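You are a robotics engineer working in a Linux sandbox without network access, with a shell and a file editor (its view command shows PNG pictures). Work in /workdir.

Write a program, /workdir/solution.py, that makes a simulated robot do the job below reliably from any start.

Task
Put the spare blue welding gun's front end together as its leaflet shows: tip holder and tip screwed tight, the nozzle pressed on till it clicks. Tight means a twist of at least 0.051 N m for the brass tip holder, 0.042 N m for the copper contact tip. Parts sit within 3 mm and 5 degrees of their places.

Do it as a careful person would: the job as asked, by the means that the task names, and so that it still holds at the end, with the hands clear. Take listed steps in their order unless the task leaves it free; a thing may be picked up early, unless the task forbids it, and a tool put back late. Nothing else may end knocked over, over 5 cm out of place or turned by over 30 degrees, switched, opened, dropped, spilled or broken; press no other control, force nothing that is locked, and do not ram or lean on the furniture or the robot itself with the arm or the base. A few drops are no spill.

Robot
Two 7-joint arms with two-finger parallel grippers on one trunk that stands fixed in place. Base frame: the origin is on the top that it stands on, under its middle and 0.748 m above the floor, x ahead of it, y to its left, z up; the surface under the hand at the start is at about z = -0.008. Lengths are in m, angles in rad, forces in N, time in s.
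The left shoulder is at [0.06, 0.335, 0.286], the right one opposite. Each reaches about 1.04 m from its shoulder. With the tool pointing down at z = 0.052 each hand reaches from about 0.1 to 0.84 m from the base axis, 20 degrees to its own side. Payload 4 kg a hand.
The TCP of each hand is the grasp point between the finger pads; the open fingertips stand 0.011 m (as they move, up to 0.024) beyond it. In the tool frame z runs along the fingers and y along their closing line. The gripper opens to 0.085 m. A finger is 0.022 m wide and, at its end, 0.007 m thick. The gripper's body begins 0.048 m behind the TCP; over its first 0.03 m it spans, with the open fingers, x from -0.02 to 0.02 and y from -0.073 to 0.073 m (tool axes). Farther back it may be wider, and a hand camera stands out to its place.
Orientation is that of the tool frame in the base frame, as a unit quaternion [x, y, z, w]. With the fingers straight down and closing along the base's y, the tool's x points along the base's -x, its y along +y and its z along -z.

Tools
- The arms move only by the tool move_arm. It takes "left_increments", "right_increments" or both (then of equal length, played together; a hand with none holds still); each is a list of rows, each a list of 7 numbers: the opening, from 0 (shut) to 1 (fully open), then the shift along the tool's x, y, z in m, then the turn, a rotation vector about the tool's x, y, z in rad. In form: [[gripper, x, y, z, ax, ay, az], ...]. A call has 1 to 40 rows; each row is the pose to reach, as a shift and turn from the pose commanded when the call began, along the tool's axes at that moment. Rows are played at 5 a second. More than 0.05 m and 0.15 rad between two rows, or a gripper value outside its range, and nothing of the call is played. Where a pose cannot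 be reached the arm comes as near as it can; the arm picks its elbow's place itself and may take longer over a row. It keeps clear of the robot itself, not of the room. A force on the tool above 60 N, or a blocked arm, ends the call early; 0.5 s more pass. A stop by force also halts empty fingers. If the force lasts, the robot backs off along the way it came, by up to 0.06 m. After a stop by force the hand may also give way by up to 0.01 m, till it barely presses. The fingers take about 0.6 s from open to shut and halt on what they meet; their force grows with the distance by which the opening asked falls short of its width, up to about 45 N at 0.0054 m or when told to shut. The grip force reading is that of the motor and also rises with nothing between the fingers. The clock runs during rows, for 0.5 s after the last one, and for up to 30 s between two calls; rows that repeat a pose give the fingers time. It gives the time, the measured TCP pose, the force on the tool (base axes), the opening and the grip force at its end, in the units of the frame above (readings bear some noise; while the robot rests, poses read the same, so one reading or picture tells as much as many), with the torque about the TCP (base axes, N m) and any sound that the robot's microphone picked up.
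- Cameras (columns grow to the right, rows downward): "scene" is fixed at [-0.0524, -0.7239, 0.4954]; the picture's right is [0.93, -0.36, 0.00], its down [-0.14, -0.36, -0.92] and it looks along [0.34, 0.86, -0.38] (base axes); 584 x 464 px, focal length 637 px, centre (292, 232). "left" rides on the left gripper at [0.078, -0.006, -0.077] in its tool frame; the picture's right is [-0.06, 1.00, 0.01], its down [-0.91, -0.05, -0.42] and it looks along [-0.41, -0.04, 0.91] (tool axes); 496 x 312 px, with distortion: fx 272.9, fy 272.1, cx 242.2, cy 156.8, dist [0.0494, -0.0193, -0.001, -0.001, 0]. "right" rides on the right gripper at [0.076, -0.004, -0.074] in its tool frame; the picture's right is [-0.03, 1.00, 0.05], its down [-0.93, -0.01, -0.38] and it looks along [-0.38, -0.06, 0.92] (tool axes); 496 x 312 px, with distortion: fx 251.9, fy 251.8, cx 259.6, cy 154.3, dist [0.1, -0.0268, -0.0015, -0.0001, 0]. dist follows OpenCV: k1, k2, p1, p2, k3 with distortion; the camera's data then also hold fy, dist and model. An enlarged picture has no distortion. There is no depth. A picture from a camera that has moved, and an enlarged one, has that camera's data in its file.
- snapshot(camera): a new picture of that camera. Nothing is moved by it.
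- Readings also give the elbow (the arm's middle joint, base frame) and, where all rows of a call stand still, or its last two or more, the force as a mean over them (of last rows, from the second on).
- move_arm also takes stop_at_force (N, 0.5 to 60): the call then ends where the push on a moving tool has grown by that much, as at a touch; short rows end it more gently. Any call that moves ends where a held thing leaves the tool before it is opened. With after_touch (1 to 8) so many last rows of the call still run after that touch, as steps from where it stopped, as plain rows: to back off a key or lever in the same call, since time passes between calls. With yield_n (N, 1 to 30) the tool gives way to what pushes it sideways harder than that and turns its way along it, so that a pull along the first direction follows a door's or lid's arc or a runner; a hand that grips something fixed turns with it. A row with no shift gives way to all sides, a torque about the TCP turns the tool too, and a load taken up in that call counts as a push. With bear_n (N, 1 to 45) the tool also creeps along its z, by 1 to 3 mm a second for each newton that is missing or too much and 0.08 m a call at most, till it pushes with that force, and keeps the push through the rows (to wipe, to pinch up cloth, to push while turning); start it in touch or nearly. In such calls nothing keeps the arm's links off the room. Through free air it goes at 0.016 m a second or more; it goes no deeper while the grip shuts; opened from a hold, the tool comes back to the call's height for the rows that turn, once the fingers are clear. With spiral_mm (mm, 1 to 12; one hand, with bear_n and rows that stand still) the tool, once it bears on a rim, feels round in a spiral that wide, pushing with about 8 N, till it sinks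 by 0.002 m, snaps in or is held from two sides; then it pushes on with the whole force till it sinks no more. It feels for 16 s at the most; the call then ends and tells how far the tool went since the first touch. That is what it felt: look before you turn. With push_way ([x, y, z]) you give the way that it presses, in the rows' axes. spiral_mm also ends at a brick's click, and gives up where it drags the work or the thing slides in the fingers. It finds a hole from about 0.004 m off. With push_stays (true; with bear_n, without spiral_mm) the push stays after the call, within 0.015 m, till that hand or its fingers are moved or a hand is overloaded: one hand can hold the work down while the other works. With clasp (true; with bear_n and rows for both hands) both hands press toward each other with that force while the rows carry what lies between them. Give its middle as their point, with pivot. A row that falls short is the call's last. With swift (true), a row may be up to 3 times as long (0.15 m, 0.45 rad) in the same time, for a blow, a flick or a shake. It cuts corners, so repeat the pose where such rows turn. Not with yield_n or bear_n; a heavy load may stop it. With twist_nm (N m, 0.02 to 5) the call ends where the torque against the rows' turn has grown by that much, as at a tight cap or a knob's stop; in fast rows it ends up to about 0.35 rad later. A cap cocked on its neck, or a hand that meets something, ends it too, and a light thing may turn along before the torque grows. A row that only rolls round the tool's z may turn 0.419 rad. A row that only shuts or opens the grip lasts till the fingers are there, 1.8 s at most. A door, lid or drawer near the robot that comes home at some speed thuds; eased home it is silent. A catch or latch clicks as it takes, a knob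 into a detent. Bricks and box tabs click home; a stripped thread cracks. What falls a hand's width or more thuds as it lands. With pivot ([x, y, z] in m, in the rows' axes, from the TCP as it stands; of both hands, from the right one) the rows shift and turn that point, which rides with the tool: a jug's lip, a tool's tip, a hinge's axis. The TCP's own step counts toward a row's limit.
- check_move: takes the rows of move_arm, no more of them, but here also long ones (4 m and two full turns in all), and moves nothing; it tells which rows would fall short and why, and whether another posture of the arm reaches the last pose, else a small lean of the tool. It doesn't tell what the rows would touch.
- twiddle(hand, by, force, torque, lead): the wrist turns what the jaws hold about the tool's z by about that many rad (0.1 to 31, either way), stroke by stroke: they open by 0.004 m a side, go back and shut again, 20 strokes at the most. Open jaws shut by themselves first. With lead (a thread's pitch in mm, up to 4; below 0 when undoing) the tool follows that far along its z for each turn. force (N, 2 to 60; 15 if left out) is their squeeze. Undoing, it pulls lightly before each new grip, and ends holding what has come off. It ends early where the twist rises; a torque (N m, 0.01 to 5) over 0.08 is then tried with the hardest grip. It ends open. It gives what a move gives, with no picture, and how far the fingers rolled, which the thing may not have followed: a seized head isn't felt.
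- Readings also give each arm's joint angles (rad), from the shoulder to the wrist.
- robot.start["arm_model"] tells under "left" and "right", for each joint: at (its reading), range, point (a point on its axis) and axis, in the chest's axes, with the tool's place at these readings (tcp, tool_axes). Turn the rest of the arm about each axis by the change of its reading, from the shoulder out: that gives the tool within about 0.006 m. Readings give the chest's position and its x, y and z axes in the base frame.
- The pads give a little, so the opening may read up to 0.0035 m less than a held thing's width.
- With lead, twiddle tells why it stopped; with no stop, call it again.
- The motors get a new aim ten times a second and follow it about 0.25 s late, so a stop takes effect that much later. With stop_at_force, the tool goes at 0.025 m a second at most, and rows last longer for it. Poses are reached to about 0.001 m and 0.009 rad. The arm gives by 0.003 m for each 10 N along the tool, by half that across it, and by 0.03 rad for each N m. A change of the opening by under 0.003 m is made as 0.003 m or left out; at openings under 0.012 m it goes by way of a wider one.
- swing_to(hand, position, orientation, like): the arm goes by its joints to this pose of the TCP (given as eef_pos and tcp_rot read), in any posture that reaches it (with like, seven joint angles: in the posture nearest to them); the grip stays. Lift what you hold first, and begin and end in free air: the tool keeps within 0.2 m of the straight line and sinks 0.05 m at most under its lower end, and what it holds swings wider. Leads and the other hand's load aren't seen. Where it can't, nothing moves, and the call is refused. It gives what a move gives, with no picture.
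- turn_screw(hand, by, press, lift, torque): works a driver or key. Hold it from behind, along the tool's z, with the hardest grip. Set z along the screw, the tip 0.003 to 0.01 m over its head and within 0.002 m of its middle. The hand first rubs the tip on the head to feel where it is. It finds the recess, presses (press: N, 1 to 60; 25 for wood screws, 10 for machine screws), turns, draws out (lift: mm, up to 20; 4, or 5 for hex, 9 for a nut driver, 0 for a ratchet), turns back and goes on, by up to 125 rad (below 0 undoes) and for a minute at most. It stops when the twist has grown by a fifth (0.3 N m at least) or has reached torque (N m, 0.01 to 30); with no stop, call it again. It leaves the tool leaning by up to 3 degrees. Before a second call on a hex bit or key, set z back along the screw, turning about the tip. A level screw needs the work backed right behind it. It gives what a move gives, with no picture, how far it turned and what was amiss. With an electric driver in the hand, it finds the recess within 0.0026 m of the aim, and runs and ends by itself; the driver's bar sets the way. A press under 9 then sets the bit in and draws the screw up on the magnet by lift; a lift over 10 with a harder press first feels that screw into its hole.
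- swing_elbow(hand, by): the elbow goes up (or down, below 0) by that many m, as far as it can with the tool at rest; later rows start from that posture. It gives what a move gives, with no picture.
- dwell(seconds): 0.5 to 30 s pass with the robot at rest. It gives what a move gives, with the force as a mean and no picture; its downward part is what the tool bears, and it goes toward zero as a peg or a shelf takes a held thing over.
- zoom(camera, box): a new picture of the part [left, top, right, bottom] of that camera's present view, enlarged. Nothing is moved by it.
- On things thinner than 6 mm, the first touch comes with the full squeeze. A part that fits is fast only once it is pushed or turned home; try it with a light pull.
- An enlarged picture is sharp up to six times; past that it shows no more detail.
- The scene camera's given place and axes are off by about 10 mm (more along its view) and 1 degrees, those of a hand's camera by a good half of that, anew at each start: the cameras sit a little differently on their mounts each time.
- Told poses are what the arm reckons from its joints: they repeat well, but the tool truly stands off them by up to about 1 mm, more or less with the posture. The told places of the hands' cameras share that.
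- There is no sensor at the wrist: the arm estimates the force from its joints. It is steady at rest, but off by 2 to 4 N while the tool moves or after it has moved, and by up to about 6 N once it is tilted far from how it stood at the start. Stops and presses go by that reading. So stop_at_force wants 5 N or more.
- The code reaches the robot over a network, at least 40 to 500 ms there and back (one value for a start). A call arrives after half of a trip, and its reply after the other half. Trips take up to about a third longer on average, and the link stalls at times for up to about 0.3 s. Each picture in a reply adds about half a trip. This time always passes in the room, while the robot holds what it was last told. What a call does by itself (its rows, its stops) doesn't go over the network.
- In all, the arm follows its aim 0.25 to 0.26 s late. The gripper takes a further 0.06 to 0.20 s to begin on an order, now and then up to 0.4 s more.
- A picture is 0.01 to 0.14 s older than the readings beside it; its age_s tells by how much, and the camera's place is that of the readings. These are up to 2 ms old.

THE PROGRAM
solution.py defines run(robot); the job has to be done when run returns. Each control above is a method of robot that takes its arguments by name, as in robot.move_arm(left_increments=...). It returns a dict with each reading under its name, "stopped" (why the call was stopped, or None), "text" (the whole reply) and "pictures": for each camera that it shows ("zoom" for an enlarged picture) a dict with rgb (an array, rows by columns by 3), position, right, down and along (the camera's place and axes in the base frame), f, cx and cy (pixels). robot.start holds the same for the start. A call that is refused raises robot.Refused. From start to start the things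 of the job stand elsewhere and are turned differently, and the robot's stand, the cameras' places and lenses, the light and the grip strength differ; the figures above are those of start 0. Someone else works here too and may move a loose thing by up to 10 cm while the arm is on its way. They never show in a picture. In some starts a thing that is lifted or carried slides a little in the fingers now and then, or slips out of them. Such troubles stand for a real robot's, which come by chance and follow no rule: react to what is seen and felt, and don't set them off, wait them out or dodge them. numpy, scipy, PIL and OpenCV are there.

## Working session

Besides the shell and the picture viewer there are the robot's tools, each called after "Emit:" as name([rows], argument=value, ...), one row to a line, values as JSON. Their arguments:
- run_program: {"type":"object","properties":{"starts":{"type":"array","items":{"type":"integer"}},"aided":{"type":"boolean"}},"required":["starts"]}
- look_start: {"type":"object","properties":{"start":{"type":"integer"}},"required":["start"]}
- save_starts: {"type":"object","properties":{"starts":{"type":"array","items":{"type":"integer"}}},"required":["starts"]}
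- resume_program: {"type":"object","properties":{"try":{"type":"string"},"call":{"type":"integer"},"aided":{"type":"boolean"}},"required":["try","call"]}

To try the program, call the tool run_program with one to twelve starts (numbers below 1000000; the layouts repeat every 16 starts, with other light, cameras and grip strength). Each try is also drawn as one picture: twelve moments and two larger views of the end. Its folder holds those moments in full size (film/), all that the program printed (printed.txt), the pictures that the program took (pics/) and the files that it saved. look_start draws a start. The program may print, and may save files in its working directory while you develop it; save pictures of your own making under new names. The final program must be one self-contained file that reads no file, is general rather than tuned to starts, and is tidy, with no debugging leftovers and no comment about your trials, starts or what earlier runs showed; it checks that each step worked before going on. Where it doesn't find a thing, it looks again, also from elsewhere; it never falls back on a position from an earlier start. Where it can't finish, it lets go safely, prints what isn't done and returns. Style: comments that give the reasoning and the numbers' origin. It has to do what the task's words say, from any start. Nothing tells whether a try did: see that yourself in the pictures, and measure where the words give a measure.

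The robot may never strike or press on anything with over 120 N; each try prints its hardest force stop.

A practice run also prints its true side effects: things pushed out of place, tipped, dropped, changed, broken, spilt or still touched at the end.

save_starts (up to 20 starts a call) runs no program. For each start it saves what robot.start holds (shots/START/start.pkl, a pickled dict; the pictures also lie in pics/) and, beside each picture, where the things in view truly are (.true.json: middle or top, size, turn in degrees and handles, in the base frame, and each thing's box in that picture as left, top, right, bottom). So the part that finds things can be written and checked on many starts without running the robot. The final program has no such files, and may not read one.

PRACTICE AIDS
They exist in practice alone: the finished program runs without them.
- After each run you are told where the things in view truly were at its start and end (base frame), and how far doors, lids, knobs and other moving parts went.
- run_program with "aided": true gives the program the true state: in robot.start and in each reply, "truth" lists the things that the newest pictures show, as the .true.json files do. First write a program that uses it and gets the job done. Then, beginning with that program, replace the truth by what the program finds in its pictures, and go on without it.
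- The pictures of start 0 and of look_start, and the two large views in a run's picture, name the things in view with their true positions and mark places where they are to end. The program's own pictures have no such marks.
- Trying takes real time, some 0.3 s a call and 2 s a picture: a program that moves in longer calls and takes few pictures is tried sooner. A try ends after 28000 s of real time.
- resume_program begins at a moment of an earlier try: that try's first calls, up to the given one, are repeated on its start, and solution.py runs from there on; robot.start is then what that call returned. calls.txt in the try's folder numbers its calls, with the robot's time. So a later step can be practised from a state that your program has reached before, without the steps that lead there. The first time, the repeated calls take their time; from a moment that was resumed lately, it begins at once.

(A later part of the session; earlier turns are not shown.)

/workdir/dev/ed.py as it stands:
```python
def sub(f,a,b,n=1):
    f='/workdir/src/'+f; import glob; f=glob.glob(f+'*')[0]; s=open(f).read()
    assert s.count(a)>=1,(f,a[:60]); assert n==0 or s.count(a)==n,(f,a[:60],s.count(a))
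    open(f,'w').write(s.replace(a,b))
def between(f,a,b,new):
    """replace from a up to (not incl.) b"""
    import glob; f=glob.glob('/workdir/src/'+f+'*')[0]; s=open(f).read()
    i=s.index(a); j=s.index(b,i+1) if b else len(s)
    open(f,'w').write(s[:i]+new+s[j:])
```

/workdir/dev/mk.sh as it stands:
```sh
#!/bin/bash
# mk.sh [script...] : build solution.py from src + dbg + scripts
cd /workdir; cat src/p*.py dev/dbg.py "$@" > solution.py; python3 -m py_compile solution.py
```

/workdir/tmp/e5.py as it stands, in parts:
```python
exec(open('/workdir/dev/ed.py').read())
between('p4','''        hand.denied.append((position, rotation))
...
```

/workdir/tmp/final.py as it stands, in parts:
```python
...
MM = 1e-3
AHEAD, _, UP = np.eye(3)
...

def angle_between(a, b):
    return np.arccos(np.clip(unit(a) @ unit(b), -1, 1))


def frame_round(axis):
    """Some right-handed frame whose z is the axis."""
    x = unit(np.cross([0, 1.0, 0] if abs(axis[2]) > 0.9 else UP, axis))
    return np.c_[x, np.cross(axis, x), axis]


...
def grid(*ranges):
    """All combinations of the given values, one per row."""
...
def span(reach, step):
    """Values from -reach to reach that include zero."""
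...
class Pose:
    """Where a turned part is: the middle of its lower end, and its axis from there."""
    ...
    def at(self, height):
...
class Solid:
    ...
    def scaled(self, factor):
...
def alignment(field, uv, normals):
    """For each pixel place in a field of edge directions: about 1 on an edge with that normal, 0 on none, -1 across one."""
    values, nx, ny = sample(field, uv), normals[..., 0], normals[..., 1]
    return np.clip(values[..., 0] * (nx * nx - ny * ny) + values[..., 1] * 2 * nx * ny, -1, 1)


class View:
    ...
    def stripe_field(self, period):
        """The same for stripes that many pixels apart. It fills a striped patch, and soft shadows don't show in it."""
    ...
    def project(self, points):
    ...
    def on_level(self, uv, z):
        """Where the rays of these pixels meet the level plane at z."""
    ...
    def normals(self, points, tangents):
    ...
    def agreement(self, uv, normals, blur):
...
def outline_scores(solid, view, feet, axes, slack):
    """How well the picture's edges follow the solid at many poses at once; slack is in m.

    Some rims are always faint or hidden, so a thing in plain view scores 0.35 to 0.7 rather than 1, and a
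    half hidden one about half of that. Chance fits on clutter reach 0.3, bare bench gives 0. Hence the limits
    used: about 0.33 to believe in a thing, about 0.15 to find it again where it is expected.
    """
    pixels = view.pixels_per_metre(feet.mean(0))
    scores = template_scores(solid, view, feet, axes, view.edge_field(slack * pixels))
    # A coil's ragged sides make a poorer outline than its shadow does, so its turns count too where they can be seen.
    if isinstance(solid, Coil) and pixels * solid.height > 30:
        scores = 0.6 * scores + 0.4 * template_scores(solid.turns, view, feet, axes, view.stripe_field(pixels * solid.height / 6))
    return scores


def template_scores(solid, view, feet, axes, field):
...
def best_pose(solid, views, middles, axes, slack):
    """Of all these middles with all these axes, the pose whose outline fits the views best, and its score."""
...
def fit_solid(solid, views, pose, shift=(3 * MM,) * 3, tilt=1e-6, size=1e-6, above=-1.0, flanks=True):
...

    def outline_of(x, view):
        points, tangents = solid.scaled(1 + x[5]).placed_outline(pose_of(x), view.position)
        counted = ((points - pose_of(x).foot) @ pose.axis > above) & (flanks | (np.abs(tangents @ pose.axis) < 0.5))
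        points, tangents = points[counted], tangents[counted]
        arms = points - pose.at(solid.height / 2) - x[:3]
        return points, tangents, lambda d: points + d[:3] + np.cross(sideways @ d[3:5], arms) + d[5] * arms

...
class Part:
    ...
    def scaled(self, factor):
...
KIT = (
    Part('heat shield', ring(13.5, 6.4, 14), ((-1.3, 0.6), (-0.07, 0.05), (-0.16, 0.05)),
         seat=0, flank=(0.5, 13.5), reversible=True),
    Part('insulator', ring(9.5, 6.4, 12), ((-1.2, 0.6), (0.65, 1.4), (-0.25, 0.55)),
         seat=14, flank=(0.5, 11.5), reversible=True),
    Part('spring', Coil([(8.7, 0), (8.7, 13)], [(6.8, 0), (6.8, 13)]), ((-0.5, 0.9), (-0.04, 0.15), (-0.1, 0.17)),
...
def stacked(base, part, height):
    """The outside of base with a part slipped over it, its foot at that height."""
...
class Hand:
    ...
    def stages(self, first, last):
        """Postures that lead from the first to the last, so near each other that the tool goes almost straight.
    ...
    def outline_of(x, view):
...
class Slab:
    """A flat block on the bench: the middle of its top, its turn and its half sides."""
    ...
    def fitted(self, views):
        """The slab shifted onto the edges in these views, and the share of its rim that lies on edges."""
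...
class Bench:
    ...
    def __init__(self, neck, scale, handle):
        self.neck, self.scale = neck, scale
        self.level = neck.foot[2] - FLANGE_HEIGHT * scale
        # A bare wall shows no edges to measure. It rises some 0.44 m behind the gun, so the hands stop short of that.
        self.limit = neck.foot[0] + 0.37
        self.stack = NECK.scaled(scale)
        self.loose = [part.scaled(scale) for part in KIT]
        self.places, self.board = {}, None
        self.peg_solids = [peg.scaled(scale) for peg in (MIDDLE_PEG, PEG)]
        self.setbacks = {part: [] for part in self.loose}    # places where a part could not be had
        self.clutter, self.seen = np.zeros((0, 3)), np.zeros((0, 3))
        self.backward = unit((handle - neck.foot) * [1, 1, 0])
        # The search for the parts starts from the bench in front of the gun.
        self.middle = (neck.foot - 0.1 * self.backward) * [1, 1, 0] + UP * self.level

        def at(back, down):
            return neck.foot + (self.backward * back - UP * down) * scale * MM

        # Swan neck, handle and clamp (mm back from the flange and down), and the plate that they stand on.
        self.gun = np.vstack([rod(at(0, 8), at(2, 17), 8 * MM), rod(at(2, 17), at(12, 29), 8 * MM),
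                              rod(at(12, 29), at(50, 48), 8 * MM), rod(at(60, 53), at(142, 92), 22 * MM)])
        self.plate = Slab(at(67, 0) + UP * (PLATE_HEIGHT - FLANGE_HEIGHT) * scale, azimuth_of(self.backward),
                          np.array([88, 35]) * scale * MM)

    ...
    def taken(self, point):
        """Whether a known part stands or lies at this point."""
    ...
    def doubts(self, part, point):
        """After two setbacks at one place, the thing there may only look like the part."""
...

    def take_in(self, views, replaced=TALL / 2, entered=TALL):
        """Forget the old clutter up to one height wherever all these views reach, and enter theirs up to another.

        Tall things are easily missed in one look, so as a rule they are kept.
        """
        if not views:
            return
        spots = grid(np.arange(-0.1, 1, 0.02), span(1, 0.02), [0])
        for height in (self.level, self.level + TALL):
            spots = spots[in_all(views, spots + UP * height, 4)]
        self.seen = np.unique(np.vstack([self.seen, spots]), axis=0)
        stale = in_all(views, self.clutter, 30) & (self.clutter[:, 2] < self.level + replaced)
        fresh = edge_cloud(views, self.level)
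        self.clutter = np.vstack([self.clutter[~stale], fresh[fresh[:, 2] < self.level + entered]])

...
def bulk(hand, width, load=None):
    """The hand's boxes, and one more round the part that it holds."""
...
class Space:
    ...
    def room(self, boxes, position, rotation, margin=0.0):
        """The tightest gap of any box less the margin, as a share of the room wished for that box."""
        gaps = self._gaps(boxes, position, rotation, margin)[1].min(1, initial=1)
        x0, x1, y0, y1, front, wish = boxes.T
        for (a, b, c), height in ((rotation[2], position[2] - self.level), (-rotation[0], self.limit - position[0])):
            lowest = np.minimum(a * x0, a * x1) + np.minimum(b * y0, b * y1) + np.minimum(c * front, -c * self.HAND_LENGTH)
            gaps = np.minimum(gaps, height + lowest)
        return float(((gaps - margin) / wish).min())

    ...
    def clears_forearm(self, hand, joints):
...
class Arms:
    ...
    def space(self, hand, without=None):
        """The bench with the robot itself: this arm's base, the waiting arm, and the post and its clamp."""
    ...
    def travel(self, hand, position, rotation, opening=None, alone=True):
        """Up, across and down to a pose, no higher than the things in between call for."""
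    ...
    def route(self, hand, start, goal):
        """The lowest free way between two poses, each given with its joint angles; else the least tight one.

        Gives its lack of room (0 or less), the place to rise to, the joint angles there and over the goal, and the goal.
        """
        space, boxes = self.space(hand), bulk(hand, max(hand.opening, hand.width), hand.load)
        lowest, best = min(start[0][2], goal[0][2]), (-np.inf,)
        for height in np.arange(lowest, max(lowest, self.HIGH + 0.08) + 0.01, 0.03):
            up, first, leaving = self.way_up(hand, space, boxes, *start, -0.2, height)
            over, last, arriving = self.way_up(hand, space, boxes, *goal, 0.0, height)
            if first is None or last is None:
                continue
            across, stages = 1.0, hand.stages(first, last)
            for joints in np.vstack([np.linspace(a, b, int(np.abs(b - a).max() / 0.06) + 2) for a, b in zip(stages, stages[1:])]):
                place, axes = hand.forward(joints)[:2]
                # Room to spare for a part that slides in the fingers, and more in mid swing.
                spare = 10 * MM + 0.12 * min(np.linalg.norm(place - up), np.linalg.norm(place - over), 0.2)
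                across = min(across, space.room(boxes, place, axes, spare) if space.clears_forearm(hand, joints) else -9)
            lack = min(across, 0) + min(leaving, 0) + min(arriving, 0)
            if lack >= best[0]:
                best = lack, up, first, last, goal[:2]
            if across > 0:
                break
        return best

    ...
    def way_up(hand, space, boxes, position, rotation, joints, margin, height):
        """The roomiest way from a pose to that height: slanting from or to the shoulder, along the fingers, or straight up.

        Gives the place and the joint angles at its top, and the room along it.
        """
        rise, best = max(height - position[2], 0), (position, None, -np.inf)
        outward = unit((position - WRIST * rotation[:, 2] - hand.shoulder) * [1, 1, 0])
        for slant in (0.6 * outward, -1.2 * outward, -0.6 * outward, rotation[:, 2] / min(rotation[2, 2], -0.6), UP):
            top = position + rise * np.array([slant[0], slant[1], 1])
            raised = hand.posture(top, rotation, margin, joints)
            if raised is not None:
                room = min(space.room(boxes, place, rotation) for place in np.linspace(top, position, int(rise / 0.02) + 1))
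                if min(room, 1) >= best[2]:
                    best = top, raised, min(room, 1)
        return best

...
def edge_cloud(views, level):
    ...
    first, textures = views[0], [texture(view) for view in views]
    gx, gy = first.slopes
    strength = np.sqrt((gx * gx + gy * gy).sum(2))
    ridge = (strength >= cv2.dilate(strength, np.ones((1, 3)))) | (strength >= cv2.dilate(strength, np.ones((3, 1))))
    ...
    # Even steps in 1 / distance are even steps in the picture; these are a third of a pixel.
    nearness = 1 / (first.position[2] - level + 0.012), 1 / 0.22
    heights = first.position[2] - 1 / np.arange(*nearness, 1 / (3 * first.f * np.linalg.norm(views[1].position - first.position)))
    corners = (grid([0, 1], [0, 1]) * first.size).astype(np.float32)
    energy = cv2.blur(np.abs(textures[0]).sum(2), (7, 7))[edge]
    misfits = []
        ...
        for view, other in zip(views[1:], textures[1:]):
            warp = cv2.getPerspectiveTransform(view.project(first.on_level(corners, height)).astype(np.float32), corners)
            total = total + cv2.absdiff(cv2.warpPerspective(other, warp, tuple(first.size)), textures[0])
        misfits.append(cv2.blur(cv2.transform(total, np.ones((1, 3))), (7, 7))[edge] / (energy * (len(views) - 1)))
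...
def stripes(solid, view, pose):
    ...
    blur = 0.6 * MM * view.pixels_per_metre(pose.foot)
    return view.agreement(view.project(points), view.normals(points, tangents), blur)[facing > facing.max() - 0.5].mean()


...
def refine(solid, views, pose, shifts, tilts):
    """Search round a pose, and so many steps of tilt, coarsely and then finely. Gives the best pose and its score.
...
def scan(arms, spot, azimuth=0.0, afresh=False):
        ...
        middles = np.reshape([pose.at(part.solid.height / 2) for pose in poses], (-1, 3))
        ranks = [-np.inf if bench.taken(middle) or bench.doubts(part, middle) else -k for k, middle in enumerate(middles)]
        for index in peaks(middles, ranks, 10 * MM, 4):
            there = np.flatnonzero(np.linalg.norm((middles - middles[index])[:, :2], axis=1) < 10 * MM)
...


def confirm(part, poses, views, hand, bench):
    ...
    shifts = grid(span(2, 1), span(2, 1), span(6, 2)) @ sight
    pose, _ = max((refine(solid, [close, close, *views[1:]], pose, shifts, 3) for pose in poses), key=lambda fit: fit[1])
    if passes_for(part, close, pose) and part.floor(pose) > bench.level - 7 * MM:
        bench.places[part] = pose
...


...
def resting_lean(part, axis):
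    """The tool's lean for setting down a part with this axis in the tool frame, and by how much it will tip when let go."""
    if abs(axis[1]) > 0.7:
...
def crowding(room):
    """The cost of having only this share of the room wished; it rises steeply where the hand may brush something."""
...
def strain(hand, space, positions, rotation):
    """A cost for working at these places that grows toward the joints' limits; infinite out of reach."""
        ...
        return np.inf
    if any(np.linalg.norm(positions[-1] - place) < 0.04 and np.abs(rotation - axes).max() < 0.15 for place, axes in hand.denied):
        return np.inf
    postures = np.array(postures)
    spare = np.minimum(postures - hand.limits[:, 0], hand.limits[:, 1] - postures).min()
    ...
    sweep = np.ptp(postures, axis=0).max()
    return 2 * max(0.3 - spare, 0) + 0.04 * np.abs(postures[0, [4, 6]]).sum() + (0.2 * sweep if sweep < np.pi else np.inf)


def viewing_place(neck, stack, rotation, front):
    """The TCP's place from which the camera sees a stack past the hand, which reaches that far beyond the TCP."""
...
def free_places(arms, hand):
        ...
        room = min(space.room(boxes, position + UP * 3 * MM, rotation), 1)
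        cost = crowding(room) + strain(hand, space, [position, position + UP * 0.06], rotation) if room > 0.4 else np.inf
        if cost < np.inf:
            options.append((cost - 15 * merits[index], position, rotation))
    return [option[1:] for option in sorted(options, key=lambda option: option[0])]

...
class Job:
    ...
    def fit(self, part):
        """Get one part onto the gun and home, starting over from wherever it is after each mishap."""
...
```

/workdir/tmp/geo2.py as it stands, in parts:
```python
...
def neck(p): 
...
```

```bash
cd /workdir && cat src/p8_job.py
```

```text
# ---------------------------------------------------------------- the job

SQUEEZE = 4 * MM       # the opening asked falls short of a part by this much: a grip of some 35 N
TOUCH = 10.0           # N; a guarded move ends at this force, well over the 4 N that the estimate is off by


def sight_hold(part, view, pose, closing):
    """The pose of a held part in one view, or None. Between the pads it can only slide, or swivel round closing."""
    solid, middle = part.solid, pose.at(part.solid.height / 2)
    drops = np.arange(-6, 10 + 0.35 * solid.height / MM, 0.25)
    middles = middle + grid(drops, span(0.6, 0.3)) * MM @ [-UP, closing]
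    sunk, score = best_pose(solid, [view], middles, [pose.axis], 0.5 * MM)
    if part.coiled:
        # Its blurred outline tells nothing of its distance, so only a slide under its own weight is looked for.
        return sunk
    across = unit(np.cross(closing, middle - view.position))
    middles = middle + grid(span(10, 0.25), span(0.3, 0.3), span(10, 2)) * MM @ [across, closing, np.cross(across, closing)]
    # A swivel looks much like a slide along the ray, so the likeliest few are each fitted before they are compared.
    seeds = sorted((best_pose(solid, [view], middles, [turn(swivel * closing) @ pose.axis], 0.25 * MM)
                    for swivel in span(0.25, 0.05)), key=lambda seed: -seed[1])
    if max(seeds[0][1], score) < 0.15:
        return None
    # Most often it has not moved, or only sunk; anything else has to fit clearly better.
    fits = [(bonus, fit_solid(solid, [view], seed, (10 * MM,) * 3, 0.05, flanks=False)[0])
            for seed, bonus in [(pose, 0.07), (sunk, 0.05)] + [(seed, 0) for seed, _ in seeds[:4]]]
    return max(fits, key=lambda fit: fit[0] + rim_score(solid, view, fit[1]))[1]


class Job:
    """Takes the parts one by one from the bench to the gun."""

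    def __init__(self, arms):
        self.arms = arms
        self.bench, self.main = measure_gun(arms)
        self.last_grasp, self.missing, self.necks = None, None, {}
        self.bearings = itertools.count(2.4, 2.4)    # in steps of the golden angle, no two are alike
        for ahead in (0.02, -0.14, 0.18):
            scan(arms, self.bench.middle + [ahead, 0, 0])

    def fit(self, part):
        """Get one part onto the gun and home, starting over from wherever it is after each mishap."""
        last_seen, on_neck = None, False
        for _ in range(12):
            try:
                self.let_go()
                if on_neck and part not in self.bench.places and self.drive_home(part):
                    break
                if part not in self.bench.places:
                    self.search(part, last_seen)
                on_neck = False
                hand, direct = self.pick_up(part)
                if direct:
                    on_neck, last_seen = True, self.bench.neck.foot
                    self.put_on_neck(hand, part)
                else:
                    self.set_down(hand, regrip=True)
            except Trouble as trouble:
                print(f'{part.name}: {trouble}')
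                note('TROUBLE', part.name, trouble)
                last_seen = trouble.place if isinstance(trouble, Lost) else last_seen
        else:
            raise Trouble(f'the {part.name} could not be fitted')
        self.bench.loose.remove(part)
        self.bench.stack = stacked(self.bench.stack, part, part.seat)

    def let_go(self):
        for hand in self.arms.hands:
            if hand.load:
                self.set_down(hand)

    # -- looking

    def search(self, part, last_seen):
        """Look for a part where it was last seen, then all round the gun; farther out if that was in vain before.

        No two searches see the bench from quite the same side.
        """
        bench = self.bench
        asides = (0, 0.3, -0.3, 0.55, -0.55) if part is self.missing else (0, 0.3, -0.3)
        spots = [bench.middle + [ahead, aside, 0] for aside in asides for ahead in (0.04, -0.12, 0.2)]
        if last_seen is not None:
            spots = [last_seen, *sorted(spots, key=lambda spot: np.linalg.norm(spot - last_seen))]
        bearing = next(self.bearings)
        for spot in spots:
            scan(self.arms, spot + 0.025 * heading(bearing), 0.3 * np.sin(bearing), afresh=True)
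            if part in bench.places:
                return
        bench.setbacks[part].clear()
        self.missing = part
        raise Trouble('it is nowhere to be seen')

    def measure_part(self, hand, part):
        """Measure a loose part closely, with the arm in the posture in which it is about to take it."""
        bench, solid, pose = self.bench, part.solid, self.bench.places[part]
        middle = pose.at(solid.height / 2)
        views = self.arms.views_round(hand, middle, 28 * MM + solid.height / 4)
        found, score = refine(solid, views, pose, grid(span(5, 1), span(5, 1), span(6, 1.5)) * MM, 1)
        note('measure', part.name, score, (found.at(solid.height / 2) - middle) * 1e3, found.axis, truth_gap(part, found))
        if score < (0.28 if part.coiled else 0.16):
            # It may just be hidden from this side, so the next try comes from another.
            hand.denied.append(hand.aim)
            raise bench.give_up(part, 'it is not to be seen where it was')
        standing = abs(found.axis[2]) > 0.9999
        bench.places[part] = fit_solid(solid, views, found, tilt=1e-6 if standing else 0.02, size=0.005)[0]
        bench.rebase(part)
        if bench.board and bench.board.outside(middle) < 35 * MM:
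            bench.board = bench.board.fitted(views)[0]
            bench.fit_pegs(views, 8 * MM, 0.4 * MM)
        if abs(bench.plate.outside(middle)) < 35 * MM:
            bench.plate = bench.plate.fitted(views)[0]
        note('fitted', truth_gap(part, bench.places[part]))

    @staticmethod
    def measure_hold(hand):
        """Look how the held part sits between the pads. Tells whether it has slid or swivelled."""
        (part, held), (position, rotation) = hand.load, hand.pose
        middle, pose = part.solid.height / 2, held.carried_by(position, rotation)
        sight = sight_hold(part, hand.look(pose.at(middle), 16 * MM + middle), pose, rotation[:, 1])
        if sight is None:
            note('hold', part.name, 'unseen', hold_gap(hand))
            return False
        sight = sight.seen_from(position, rotation)
        shift, swivel = (sight.at(middle) - held.at(middle)) * [1, 0, 1], np.arcsin(np.cross(held.axis, sight.axis)[1])
        # One picture is good to 0.4 mm across its ray, 1.4 mm along it and 0.013 rad.
        ray = unit((held.at(middle) - hand.mount[0]) * [1, 0, 1])
        errors = np.cross(ray, shift)[1] / (0.4 * MM), ray @ shift / (1.4 * MM), swivel / 0.013
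        moved = np.abs(errors).max() > 3.5
        # If it hasn't moved, the three pictures from before the grip count for more.
        trust = 1 if moved else 0.25
        note('hold', part.name, shift * 1e3, swivel, hold_gap(hand))
        axis = turn([0, trust * swivel, 0]) @ held.axis
        hand.load = part, Pose(held.at(middle) + trust * shift - axis * middle, axis)
        if moved: note('slid', hold_gap(hand))
        return moved

    def measure_neck(self, hand):
        """The neck's pose as this arm, in its present posture, reckons it."""
        bench, stack = self.bench, self.bench.stack
        views = self.arms.views_round(hand, bench.neck.at(stack.height * 0.55), 15 * MM + 0.3 * stack.height)
        found, score = refine(stack, views, bench.neck, grid(span(4, 1), span(4, 1), span(3, 1)) * MM, 0)
        if score < 0.15:
            raise Trouble('the neck does not look as it should')
        # The rings lie loose, up to a millimetre off centre, so only what stands out over them counts.
        rings = [part.seat + part.solid.height for part in bench.setbacks if part.reversible and part not in bench.loose]
        neck, _, support = fit_solid(stack, views, found, above=max(rings, default=-1.0) + 0.5 * MM)
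        note('neck', score, support, (found.foot - bench.neck.foot) * 1e3, (neck.foot - bench.neck.foot) * 1e3)
        self.necks.setdefault(hand, neck)
        return neck

    def look_at_neck(self, hand, plumb, part):
        """Views from above of the place on the neck where a part should be."""
        neck, height = self.bench.neck, part.solid.height
        top = neck.at(self.bench.stack.height + height)
        # Leaning the tool brings the wrist nearer to the shoulder or farther off, where the reach calls for it.
        poses = [(top - rotation[:, 2] * 40 * MM, rotation)
                 for rotation in (tool_frame(azimuth_of(plumb[:, 0]), lean) for lean in (0, 0.2, -0.2, 0.4))]
        self.arms.travel(hand, *next((pose for pose in poses if hand.posture(*pose, 0.3) is not None), poses[0]))
        hand.move(opening=50 * MM)
        return self.arms.views_round(hand, neck.at(part.seat + height / 2 + 5 * MM), 25 * MM + height / 4)

    def find_on_neck(self, hand, views, part):
        """The part's pose on the neck and its height over its seat, or None if it isn't there."""
        stack, solid = self.bench.stack, part.solid
        # The two arms reckon heights up to 3 mm apart, so they count from the stack as this hand sees it.
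        # The nozzle hides the stack, and has to do with the last such look.
        neck = self.necks.get(hand, self.bench.neck)
        if not part.clicks:
            rough, _ = refine(stack, views, neck, grid(*[span(3, 1)] * 3) * MM, 0)
            neck = self.necks[hand] = fit_solid(stack, views, rough)[0]
        rises = np.arange(-3, (stack.height - part.seat) / MM + 1)
        # Short of home it may lean by some 0.07 rad, which takes a long part's middle aside.
        aside = span(max(0.07 * solid.height / 2 / MM, 1), 1)
        pose, score = refine(solid, views, Pose(neck.at(part.seat), UP), grid(aside, aside, rises) * MM, 0.07 / solid.tilt_step)
        pose = fit_solid(solid, views, pose)[0]
        excess = (pose.foot - neck.foot)[2] - part.seat
        bare, clad = (best_pose(whole, views, neck.at(whole.height / 2) + grid(*[span(1.6, 0.4)] * 3) * MM, [UP], 0.3 * MM)[1]
                      for whole in (stack, stacked(stack, part, part.seat + excess)))
        note('on neck', part.name, score, clad - bare, 'excess', excess * 1e3, pose.axis, truth_gap(part, pose))
        # Some of the stack's own edges may pass for the part's. These lie below its seat, or the whole fits better without it.
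        return (pose, excess) if score + clad - bare > 0.14 and excess > -3.5 * MM else None

    # -- handling

    def pick_up(self, part):
        """Grip a loose part and lift it. Gives the hand, and whether that grip serves at the neck."""
        arms, bench = self.arms, self.bench
        grasp = plan_grasp(arms, part, bench.places[part], [self.main, arms.other(self.main)])
        for _ in range(3):
            if grasp is None:
                raise bench.give_up(part, 'there is no room for the fingers round it')
            hand, rotation = grasp.hand, grasp.rotation
            arms.travel(hand, grasp.hover(part), rotation, opening=grasp.opening)
            self.measure_part(hand, part)
            grasp = plan_grasp(arms, part, bench.places[part], [hand, arms.other(hand)], settled=rotation)
            if grasp and grasp.hand is hand and np.linalg.norm(turn_vector(rotation.T @ grasp.rotation)) < 0.3:
                break
        else:
            raise bench.give_up(part, 'no grip bears a closer look')
        hover = grasp.hover(part)
        hand.move(hover, grasp.rotation, opening=grasp.opening)
        stopped = hand.move(grasp.position, step=5 * MM, hold=2, stop_at_force=TOUCH)['stopped']
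        if stopped or np.linalg.norm(hand.pose[0] - grasp.position) > 2 * MM:
            hand.move(hover, grasp.rotation)
            hand.denied.append((hover, grasp.rotation))
            raise bench.give_up(part, 'something is in the way of the fingers')
        hand.move(opening=grasp.width - SQUEEZE, hold=5)
        # The pads give by a millimetre or two.
        if not grasp.width - 2.6 * MM < hand.width < grasp.breadth + 1 * MM:
            hand.move(opening=grasp.opening, hold=4)
            hand.move(hover)
            raise bench.give_up(part, 'the fingers did not close on it')
        bench.lift(part)
        self.last_grasp = grasp
        held = grasp.pose.seen_from(*hand.pose)
        # The pads have centred it between them and turned it flat against them.
        axis = unit(held.axis * ([0, 1, 0] if abs(held.axis[1]) > 0.7 else [1, 0, 1]))
        hand.load = part, Pose(held.at(part.solid.height / 2) * [1, 0, 1] - axis * part.solid.height / 2, axis)
        hand.move(grasp.position + UP * LIFT, step=6 * MM)
        # A part that has wedged askew can still be carried to a better place.
        return hand, grasp.direct and hand.width < grasp.width + 1 * MM

    def set_down(self, hand, regrip=False):
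        """Put the held part on bare bench; with regrip, if possible where a grip for the neck can be had."""
        part, held = hand.load
        hands = [self.main, self.arms.other(self.main)]
        places = free_places(self.arms, hand) or [(self.last_grasp.position, self.last_grasp.rotation)]
        for position, rotation in places[:20] if regrip else ():
            grasp = plan_grasp(self.arms, part, held.carried_by(position, rotation), hands)
            if grasp and grasp.direct:
                break
        else:
            position, rotation = places[0]
        self.arms.travel(hand, position + UP * 25 * MM, rotation)
        self.lower(hand, position - UP * 1 * MM)
        self.bench.places[part] = held.carried_by(position, rotation)
        self.release(hand, part.solid.height + 15 * MM)

    @staticmethod
    def lower(hand, position):
        """Go down to a place or to a touch. Tells whether it got there."""
        return not hand.move(position, step=4 * MM, hold=2, stop_at_force=TOUCH)['stopped']

    @staticmethod
    def release(hand, rise):
        hand.load = None
        hand.move(opening=hand.width + 2.5 * CLEARANCE, hold=5)
        hand.move(hand.aim[0] + UP * rise, step=10 * MM)

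    def put_on_neck(self, hand, part):
        """Thread the held part onto the neck as far as it goes by itself, and let go."""
        arms, bench, nudge = self.arms, self.bench, 0
        for _ in range(3):
            azimuth = plan_mounting(arms, hand, part, hand.load[1])[1]
            if azimuth is None:
                raise Trouble('in this grip it cannot be brought to the neck')
            rotation = tool_frame(azimuth, upright_lean(hand.load[1].axis))
            arms.travel(hand, viewing_place(bench.neck, bench.stack, rotation, bulk(hand, 0, hand.load)[-1, 4]), rotation)
            neck = self.measure_neck(hand)
            self.measure_hold(hand)
            for _ in range(3):
                held = hand.load[1]
                rotation = tool_frame(azimuth, upright_lean(held.axis))
                base = neck.foot + nudge - rotation @ held.foot
                goal, gate = release_height(part, held), base + UP * (bench.stack.height + 10 * MM)
                if hand.aim[0][2] < gate[2]:
                    hand.move([*hand.aim[0][:2], gate[2]], rotation, hold=0)
                hand.move(gate, rotation, step=15 * MM, hold=2)
                if not self.measure_hold(hand):
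                    break
            arms.link.sounds = ''
            self.lower(hand, base + UP * (goal - 0.5 * MM))
            # A thread has to be met. Any other part can't fall off once the neck is well inside it.
            enough = goal + 2 * MM if part.pitch else bench.stack.height - max(8 * MM, 0.45 * part.solid.height)
            note('lowered', part.name, 'short', ((hand.pose[0] - base)[2] - goal) * 1e3, truth_gap(part, held.carried_by(*hand.pose)))
            # Lower than its seat, it has gone down beside the neck or slid in the fingers.
            if goal - 3 * MM < (hand.pose[0] - base)[2] <= enough:
                # Let go of, the nozzle would lean; so it is pressed on at once, if it is held from above.
                if part.clicks and rotation[2, 2] < -0.95:
                    self.press(hand)
                self.release(hand, bench.stack.height + part.solid.height - part.seat - pad_reach(held))
                return
            hand.move(gate, rotation, step=6 * MM)
            # The cameras would make the same error again, so the next try is aimed a little to one side.
            nudge = 0.7 * MM * heading(next(self.bearings))
        raise Trouble('it does not go onto the neck')

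    def drive_home(self, part):
        """Screw or press a part that rests on the neck till it is seen to be home. False if it isn't there."""
        height, tight = part.solid.height, False
        width = 2 * part.solid.radius_at(np.mean(part.flank))
        # The task allows 3 mm from the seat; all of that is granted only after two tries to get nearer.
        for leeway in (1.8 * MM, 1.8 * MM, 3 * MM, 3 * MM):
            hand, plumb = plan_overhead(self.arms, part.seat + part.proud + height + 35 * MM)
            found = self.find_on_neck(hand, self.look_at_neck(hand, plumb, part), part)
            if found is None:
                return False
            pose, excess = found
            if excess < leeway and (tight if part.pitch else self.clicked() or not part.clicks):
                return True
            if pose.axis[2] < 0.999 and not part.pitch:
                # Pads that close along its lean set it straight.
                swivel = (azimuth_of(pose.axis) - azimuth_of(plumb[:, 0])) % np.pi - np.pi / 2
                plumb = turn(UP * swivel) @ plumb
            hand.move(pose.foot + UP * (height + 32 * MM), plumb, opening=width + 2 * CLEARANCE + 0.2 * height, hold=4)
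            depth = max(part.keep + 3 * MM, part.flank[1] - 20 * MM, 3 * MM)
            if not self.lower(hand, pose.foot + UP * (depth + fingertip(width))):
                raise Trouble('the fingers do not get round it on the neck')
            if part.pitch:
                tight = self.screw(hand, part)
            elif part.clicks:
                self.press(hand)
            else:
                hand.move(opening=width - SQUEEZE, hold=5)
                self.lower(hand, hand.aim[0] - UP * excess)
            self.release(hand, height + 10 * MM)
        raise Trouble('it does not go home')

    @staticmethod
    def screw(hand, part):
        """Turn the part between the fingers till it is tight. Tells whether it felt so."""
        for squeeze in (15, 15, 45):
            reply = hand.link.call('twiddle', hand=hand.name, by=31, force=squeeze, lead=part.pitch, torque=part.torque)
            hand.aim, hand.opening = hand.pose, hand.width
            if reply['stopped']:
                return 'twist' in reply['stopped'] or 'too hard' in reply['stopped']
        # That was three times the thread's length. If the part is home, the pads have slid on it at their hardest grip.
        return True

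    def press(self, hand):
        """Push the nozzle down harder and harder till it clicks. If the pads slide on it, the palm takes over."""
        hand.move(opening=0.0, hold=5)
        down = (-UP @ hand.aim[1]).tolist()
        for force in (20, 32, 45):
            hand.move(bear_n=force, push_way=down, hold=12)
            if self.clicked():
                return
        # A fit may take 42 N, and the arm's estimate may be 6 N over the truth.
        hand.move(hand.aim[0] - UP * 30 * MM, step=1 * MM, stop_at_force=52)

    def clicked(self):
        return 'snap' in self.arms.link.sounds or 'click' in self.arms.link.sounds


def run(robot):
    arms, job = Arms(robot), None
    try:
        job = Job(arms)
        for part in list(job.bench.loose):
            job.fit(part)
            print(f'{part.name}: in place')
    except Exception as trouble:    # whatever it was, the hands still have to let go and get clear
        left = arms.bench.loose if arms.bench else KIT
        print(f'Stopped: {trouble}. Not done: {", ".join(part.name for part in left)}.')
    try:
        if job:
            job.let_go()
        for hand in list(arms.at_work):
            arms.withdraw(hand)
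    except Trouble as trouble:
        print(f'The hands could not be taken clear: {trouble}.')
```

```bash
cd /workdir && cp -r src tmp/src_v12 && cat > tmp/e200.py <<'EOF'
exec(open('/workdir/dev/ed.py').read())
between('p1','def angle_between','def frame_round','')
sub('p1','"""For each pixel place in a field of edge directions: about 1 on an edge with that normal, 0 on none, -1 across one."""',
 '"""Look up a field of edge directions: about 1 on an edge with that normal, 0 on none, -1 across one."""')
sub('p1','''        scores = 0.6 * scores + 0.4 * template_scores(solid.turns, view, feet, axes, view.stripe_field(pixels * solid.height / 6))
''','''        turns = template_scores(solid.turns, view, feet, axes, view.stripe_field(pixels * solid.height / 6))
        scores = 0.6 * scores + 0.4 * turns
''')
sub('p4','''            lowest = np.minimum(a * x0, a * x1) + np.minimum(b * y0, b * y1) + np.minimum(c * front, -c * self.HAND_LENGTH)
            gaps = np.minimum(gaps, height + lowest)
''','''            lowest = np.minimum([a * x0, b * y0], [a * x1, b * y1]).sum(0)
            gaps = np.minimum(gaps, height + lowest + np.minimum(c * front, -c * self.HAND_LENGTH))
''')
sub('p4','''        Gives its lack of room (0 or less), the place to rise to, the joint angles there and over the goal, and the goal.
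''','''        Gives its lack of room (0 or less), the place to rise to, the joint angles there and over the goal,
        and the goal.
''')
sub('p4','''            for joints in np.vstack([np.linspace(a, b, int(np.abs(b - a).max() / 0.06) + 2) for a, b in zip(stages, stages[1:])]):
''','''            steps = [np.linspace(a, b, int(np.abs(b - a).max() / 0.06) + 2) for a, b in zip(stages, stages[1:])]
            for joints in np.vstack(steps):
''')
sub('p4','''                across = min(across, space.room(boxes, place, axes, spare) if space.clears_forearm(hand, joints) else -9)
''','''                room = space.room(boxes, place, axes, spare) if space.clears_forearm(hand, joints) else -9
                across = min(across, room)
''')
sub('p4','''        """The roomiest way from a pose to that height: slanting from or to the shoulder, along the fingers, or straight up.

        Gives the place''','''        """The roomiest way from a pose to that height: slanting outward or inward, along the fingers, or straight up.

        Gives the place''')
sub('p4','''                room = min(space.room(boxes, place, rotation) for place in np.linspace(top, position, int(rise / 0.02) + 1))
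                if min(room, 1) >= best[2]:
                    best = top, raised, min(room, 1)
''','''                way = np.linspace(top, position, int(rise / 0.02) + 1)
                room = min(1, *(space.room(boxes, place, rotation) for place in way))
                if room >= best[2]:
                    best = top, raised, room
''')
sub('p6','''    nearness = 1 / (first.position[2] - level + 0.012), 1 / 0.22
    heights = first.position[2] - 1 / np.arange(*nearness, 1 / (3 * first.f * np.linalg.norm(views[1].position - first.position)))
''','''    step = 1 / (3 * first.f * np.linalg.norm(views[1].position - first.position))
    heights = first.position[2] - 1 / np.arange(1 / (first.position[2] - level + 0.012), 1 / 0.22, step)
''')
sub('p6','''            warp = cv2.getPerspectiveTransform(view.project(first.on_level(corners, height)).astype(np.float32), corners)
''','''            there = view.project(first.on_level(corners, height)).astype(np.float32)
            warp = cv2.getPerspectiveTransform(there, corners)
''')
sub('p6','''    return view.agreement(view.project(points), view.normals(points, tangents), blur)[facing > facing.max() - 0.5].mean()
''','''    seen = view.agreement(view.project(points), view.normals(points, tangents), blur)
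    return seen[facing > facing.max() - 0.5].mean()
''')
sub('p6','''        ranks = [-np.inf if bench.taken(middle) or bench.doubts(part, middle) else -k for k, middle in enumerate(middles)]
''','''        ranks = [-np.inf if bench.taken(middle) or bench.doubts(part, middle) else -rank
                 for rank, middle in enumerate(middles)]
''')
sub('p6','''    pose, _ = max((refine(solid, [close, close, *views[1:]], pose, shifts, 3) for pose in poses), key=lambda fit: fit[1])
''','''    fits = [refine(solid, [close, close, *views[1:]], pose, shifts, 3) for pose in poses]
    pose, _ = max(fits, key=lambda fit: fit[1])
''')
sub('p7','''"""The tool's lean for setting down a part with this axis in the tool frame, and by how much it will tip when let go."""''',
 '''"""The tool's lean for setting down a part with this axis (in the tool frame), and how far it tips when let go."""''')
sub('p7','''    if any(np.linalg.norm(positions[-1] - place) < 0.04 and np.abs(rotation - axes).max() < 0.15 for place, axes in hand.denied):
''','''    if any(np.linalg.norm(positions[-1] - place) < 0.04 and np.abs(rotation - axes).max() < 0.15
           for place, axes in hand.denied):
''')
sub('p7','''    return 2 * max(0.3 - spare, 0) + 0.04 * np.abs(postures[0, [4, 6]]).sum() + (0.2 * sweep if sweep < np.pi else np.inf)
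''','''    if sweep >= np.pi:
        return np.inf
    return 2 * max(0.3 - spare, 0) + 0.04 * np.abs(postures[0, [4, 6]]).sum() + 0.2 * sweep
''')
sub('p7','''        cost = crowding(room) + strain(hand, space, [position, position + UP * 0.06], rotation) if room > 0.4 else np.inf
        if cost < np.inf:
            options.append((cost - 15 * merits[index], position, rotation))
''','''        cost = strain(hand, space, [position, position + UP * 0.06], rotation) if room > 0.4 else np.inf
        if cost < np.inf:
            options.append((cost + crowding(room) - 15 * merits[index], position, rotation))
''')
sub('p8','''    middles = middle + grid(span(10, 0.25), span(0.3, 0.3), span(10, 2)) * MM @ [across, closing, np.cross(across, closing)]
''','''    slides = grid(span(10, 0.25), span(0.3, 0.3), span(10, 2)) * MM
    middles = middle + slides @ [across, closing, np.cross(across, closing)]
''')
sub('p8','''        rings = [part.seat + part.solid.height for part in bench.setbacks if part.reversible and part not in bench.loose]
''','''        rings = [part.seat + part.solid.height for part in bench.fitted if part.reversible]
''')
sub('p4','''        self.loose = [part.scaled(scale) for part in KIT]
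''','''        self.loose, self.fitted = [part.scaled(scale) for part in KIT], []
''')
sub('p8','''        self.bench.loose.remove(part)
        self.bench.stack = stacked(self.bench.stack, part, part.seat)
''','''        self.bench.stack_up(part)
''')
sub('p4','''    def take_in(self, views''','''    def stack_up(self, part):
        """A part is home: from now on it belongs to the stack on the neck."""
        self.loose.remove(part)
        self.fitted.append(part)
        self.stack = stacked(self.stack, part, part.seat)

    def take_in(self, views''')
sub('p8','''        pose, score = refine(solid, views, Pose(neck.at(part.seat), UP), grid(aside, aside, rises) * MM, 0.07 / solid.tilt_step)
''','''        home = Pose(neck.at(part.seat), UP)
        pose, score = refine(solid, views, home, grid(aside, aside, rises) * MM, 0.07 / solid.tilt_step)
''')
sub('p8','''        bare, clad = (best_pose(whole, views, neck.at(whole.height / 2) + grid(*[span(1.6, 0.4)] * 3) * MM, [UP], 0.3 * MM)[1]
''','''        shifts = grid(*[span(1.6, 0.4)] * 3) * MM
        bare, clad = (best_pose(whole, views, neck.at(whole.height / 2) + shifts, [UP], 0.3 * MM)[1]
''')
sub('p8','''        # Some of the stack's own edges may pass for the part's. These lie below its seat, or the whole fits better without it.
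''','''        # Some of the stack's own edges may pass for the part's. These lie below its seat, or else the whole
        # fits better without it.
''')
sub('p8','''            arms.travel(hand, viewing_place(bench.neck, bench.stack, rotation, bulk(hand, 0, hand.load)[-1, 4]), rotation)
''','''            front = bulk(hand, 0, hand.load)[-1, 4]
            arms.travel(hand, viewing_place(bench.neck, bench.stack, rotation, front), rotation)
''')
sub('p4','''        def outline_of(x, view):
            points, tangents = Slab(''','''        def outline_of(x, _):
            points, tangents = Slab(''')
EOF
python3 tmp/e200.py && python3 dev/final.py tmp/final.py && dev/mk.sh
```

```text
2096 lines
```

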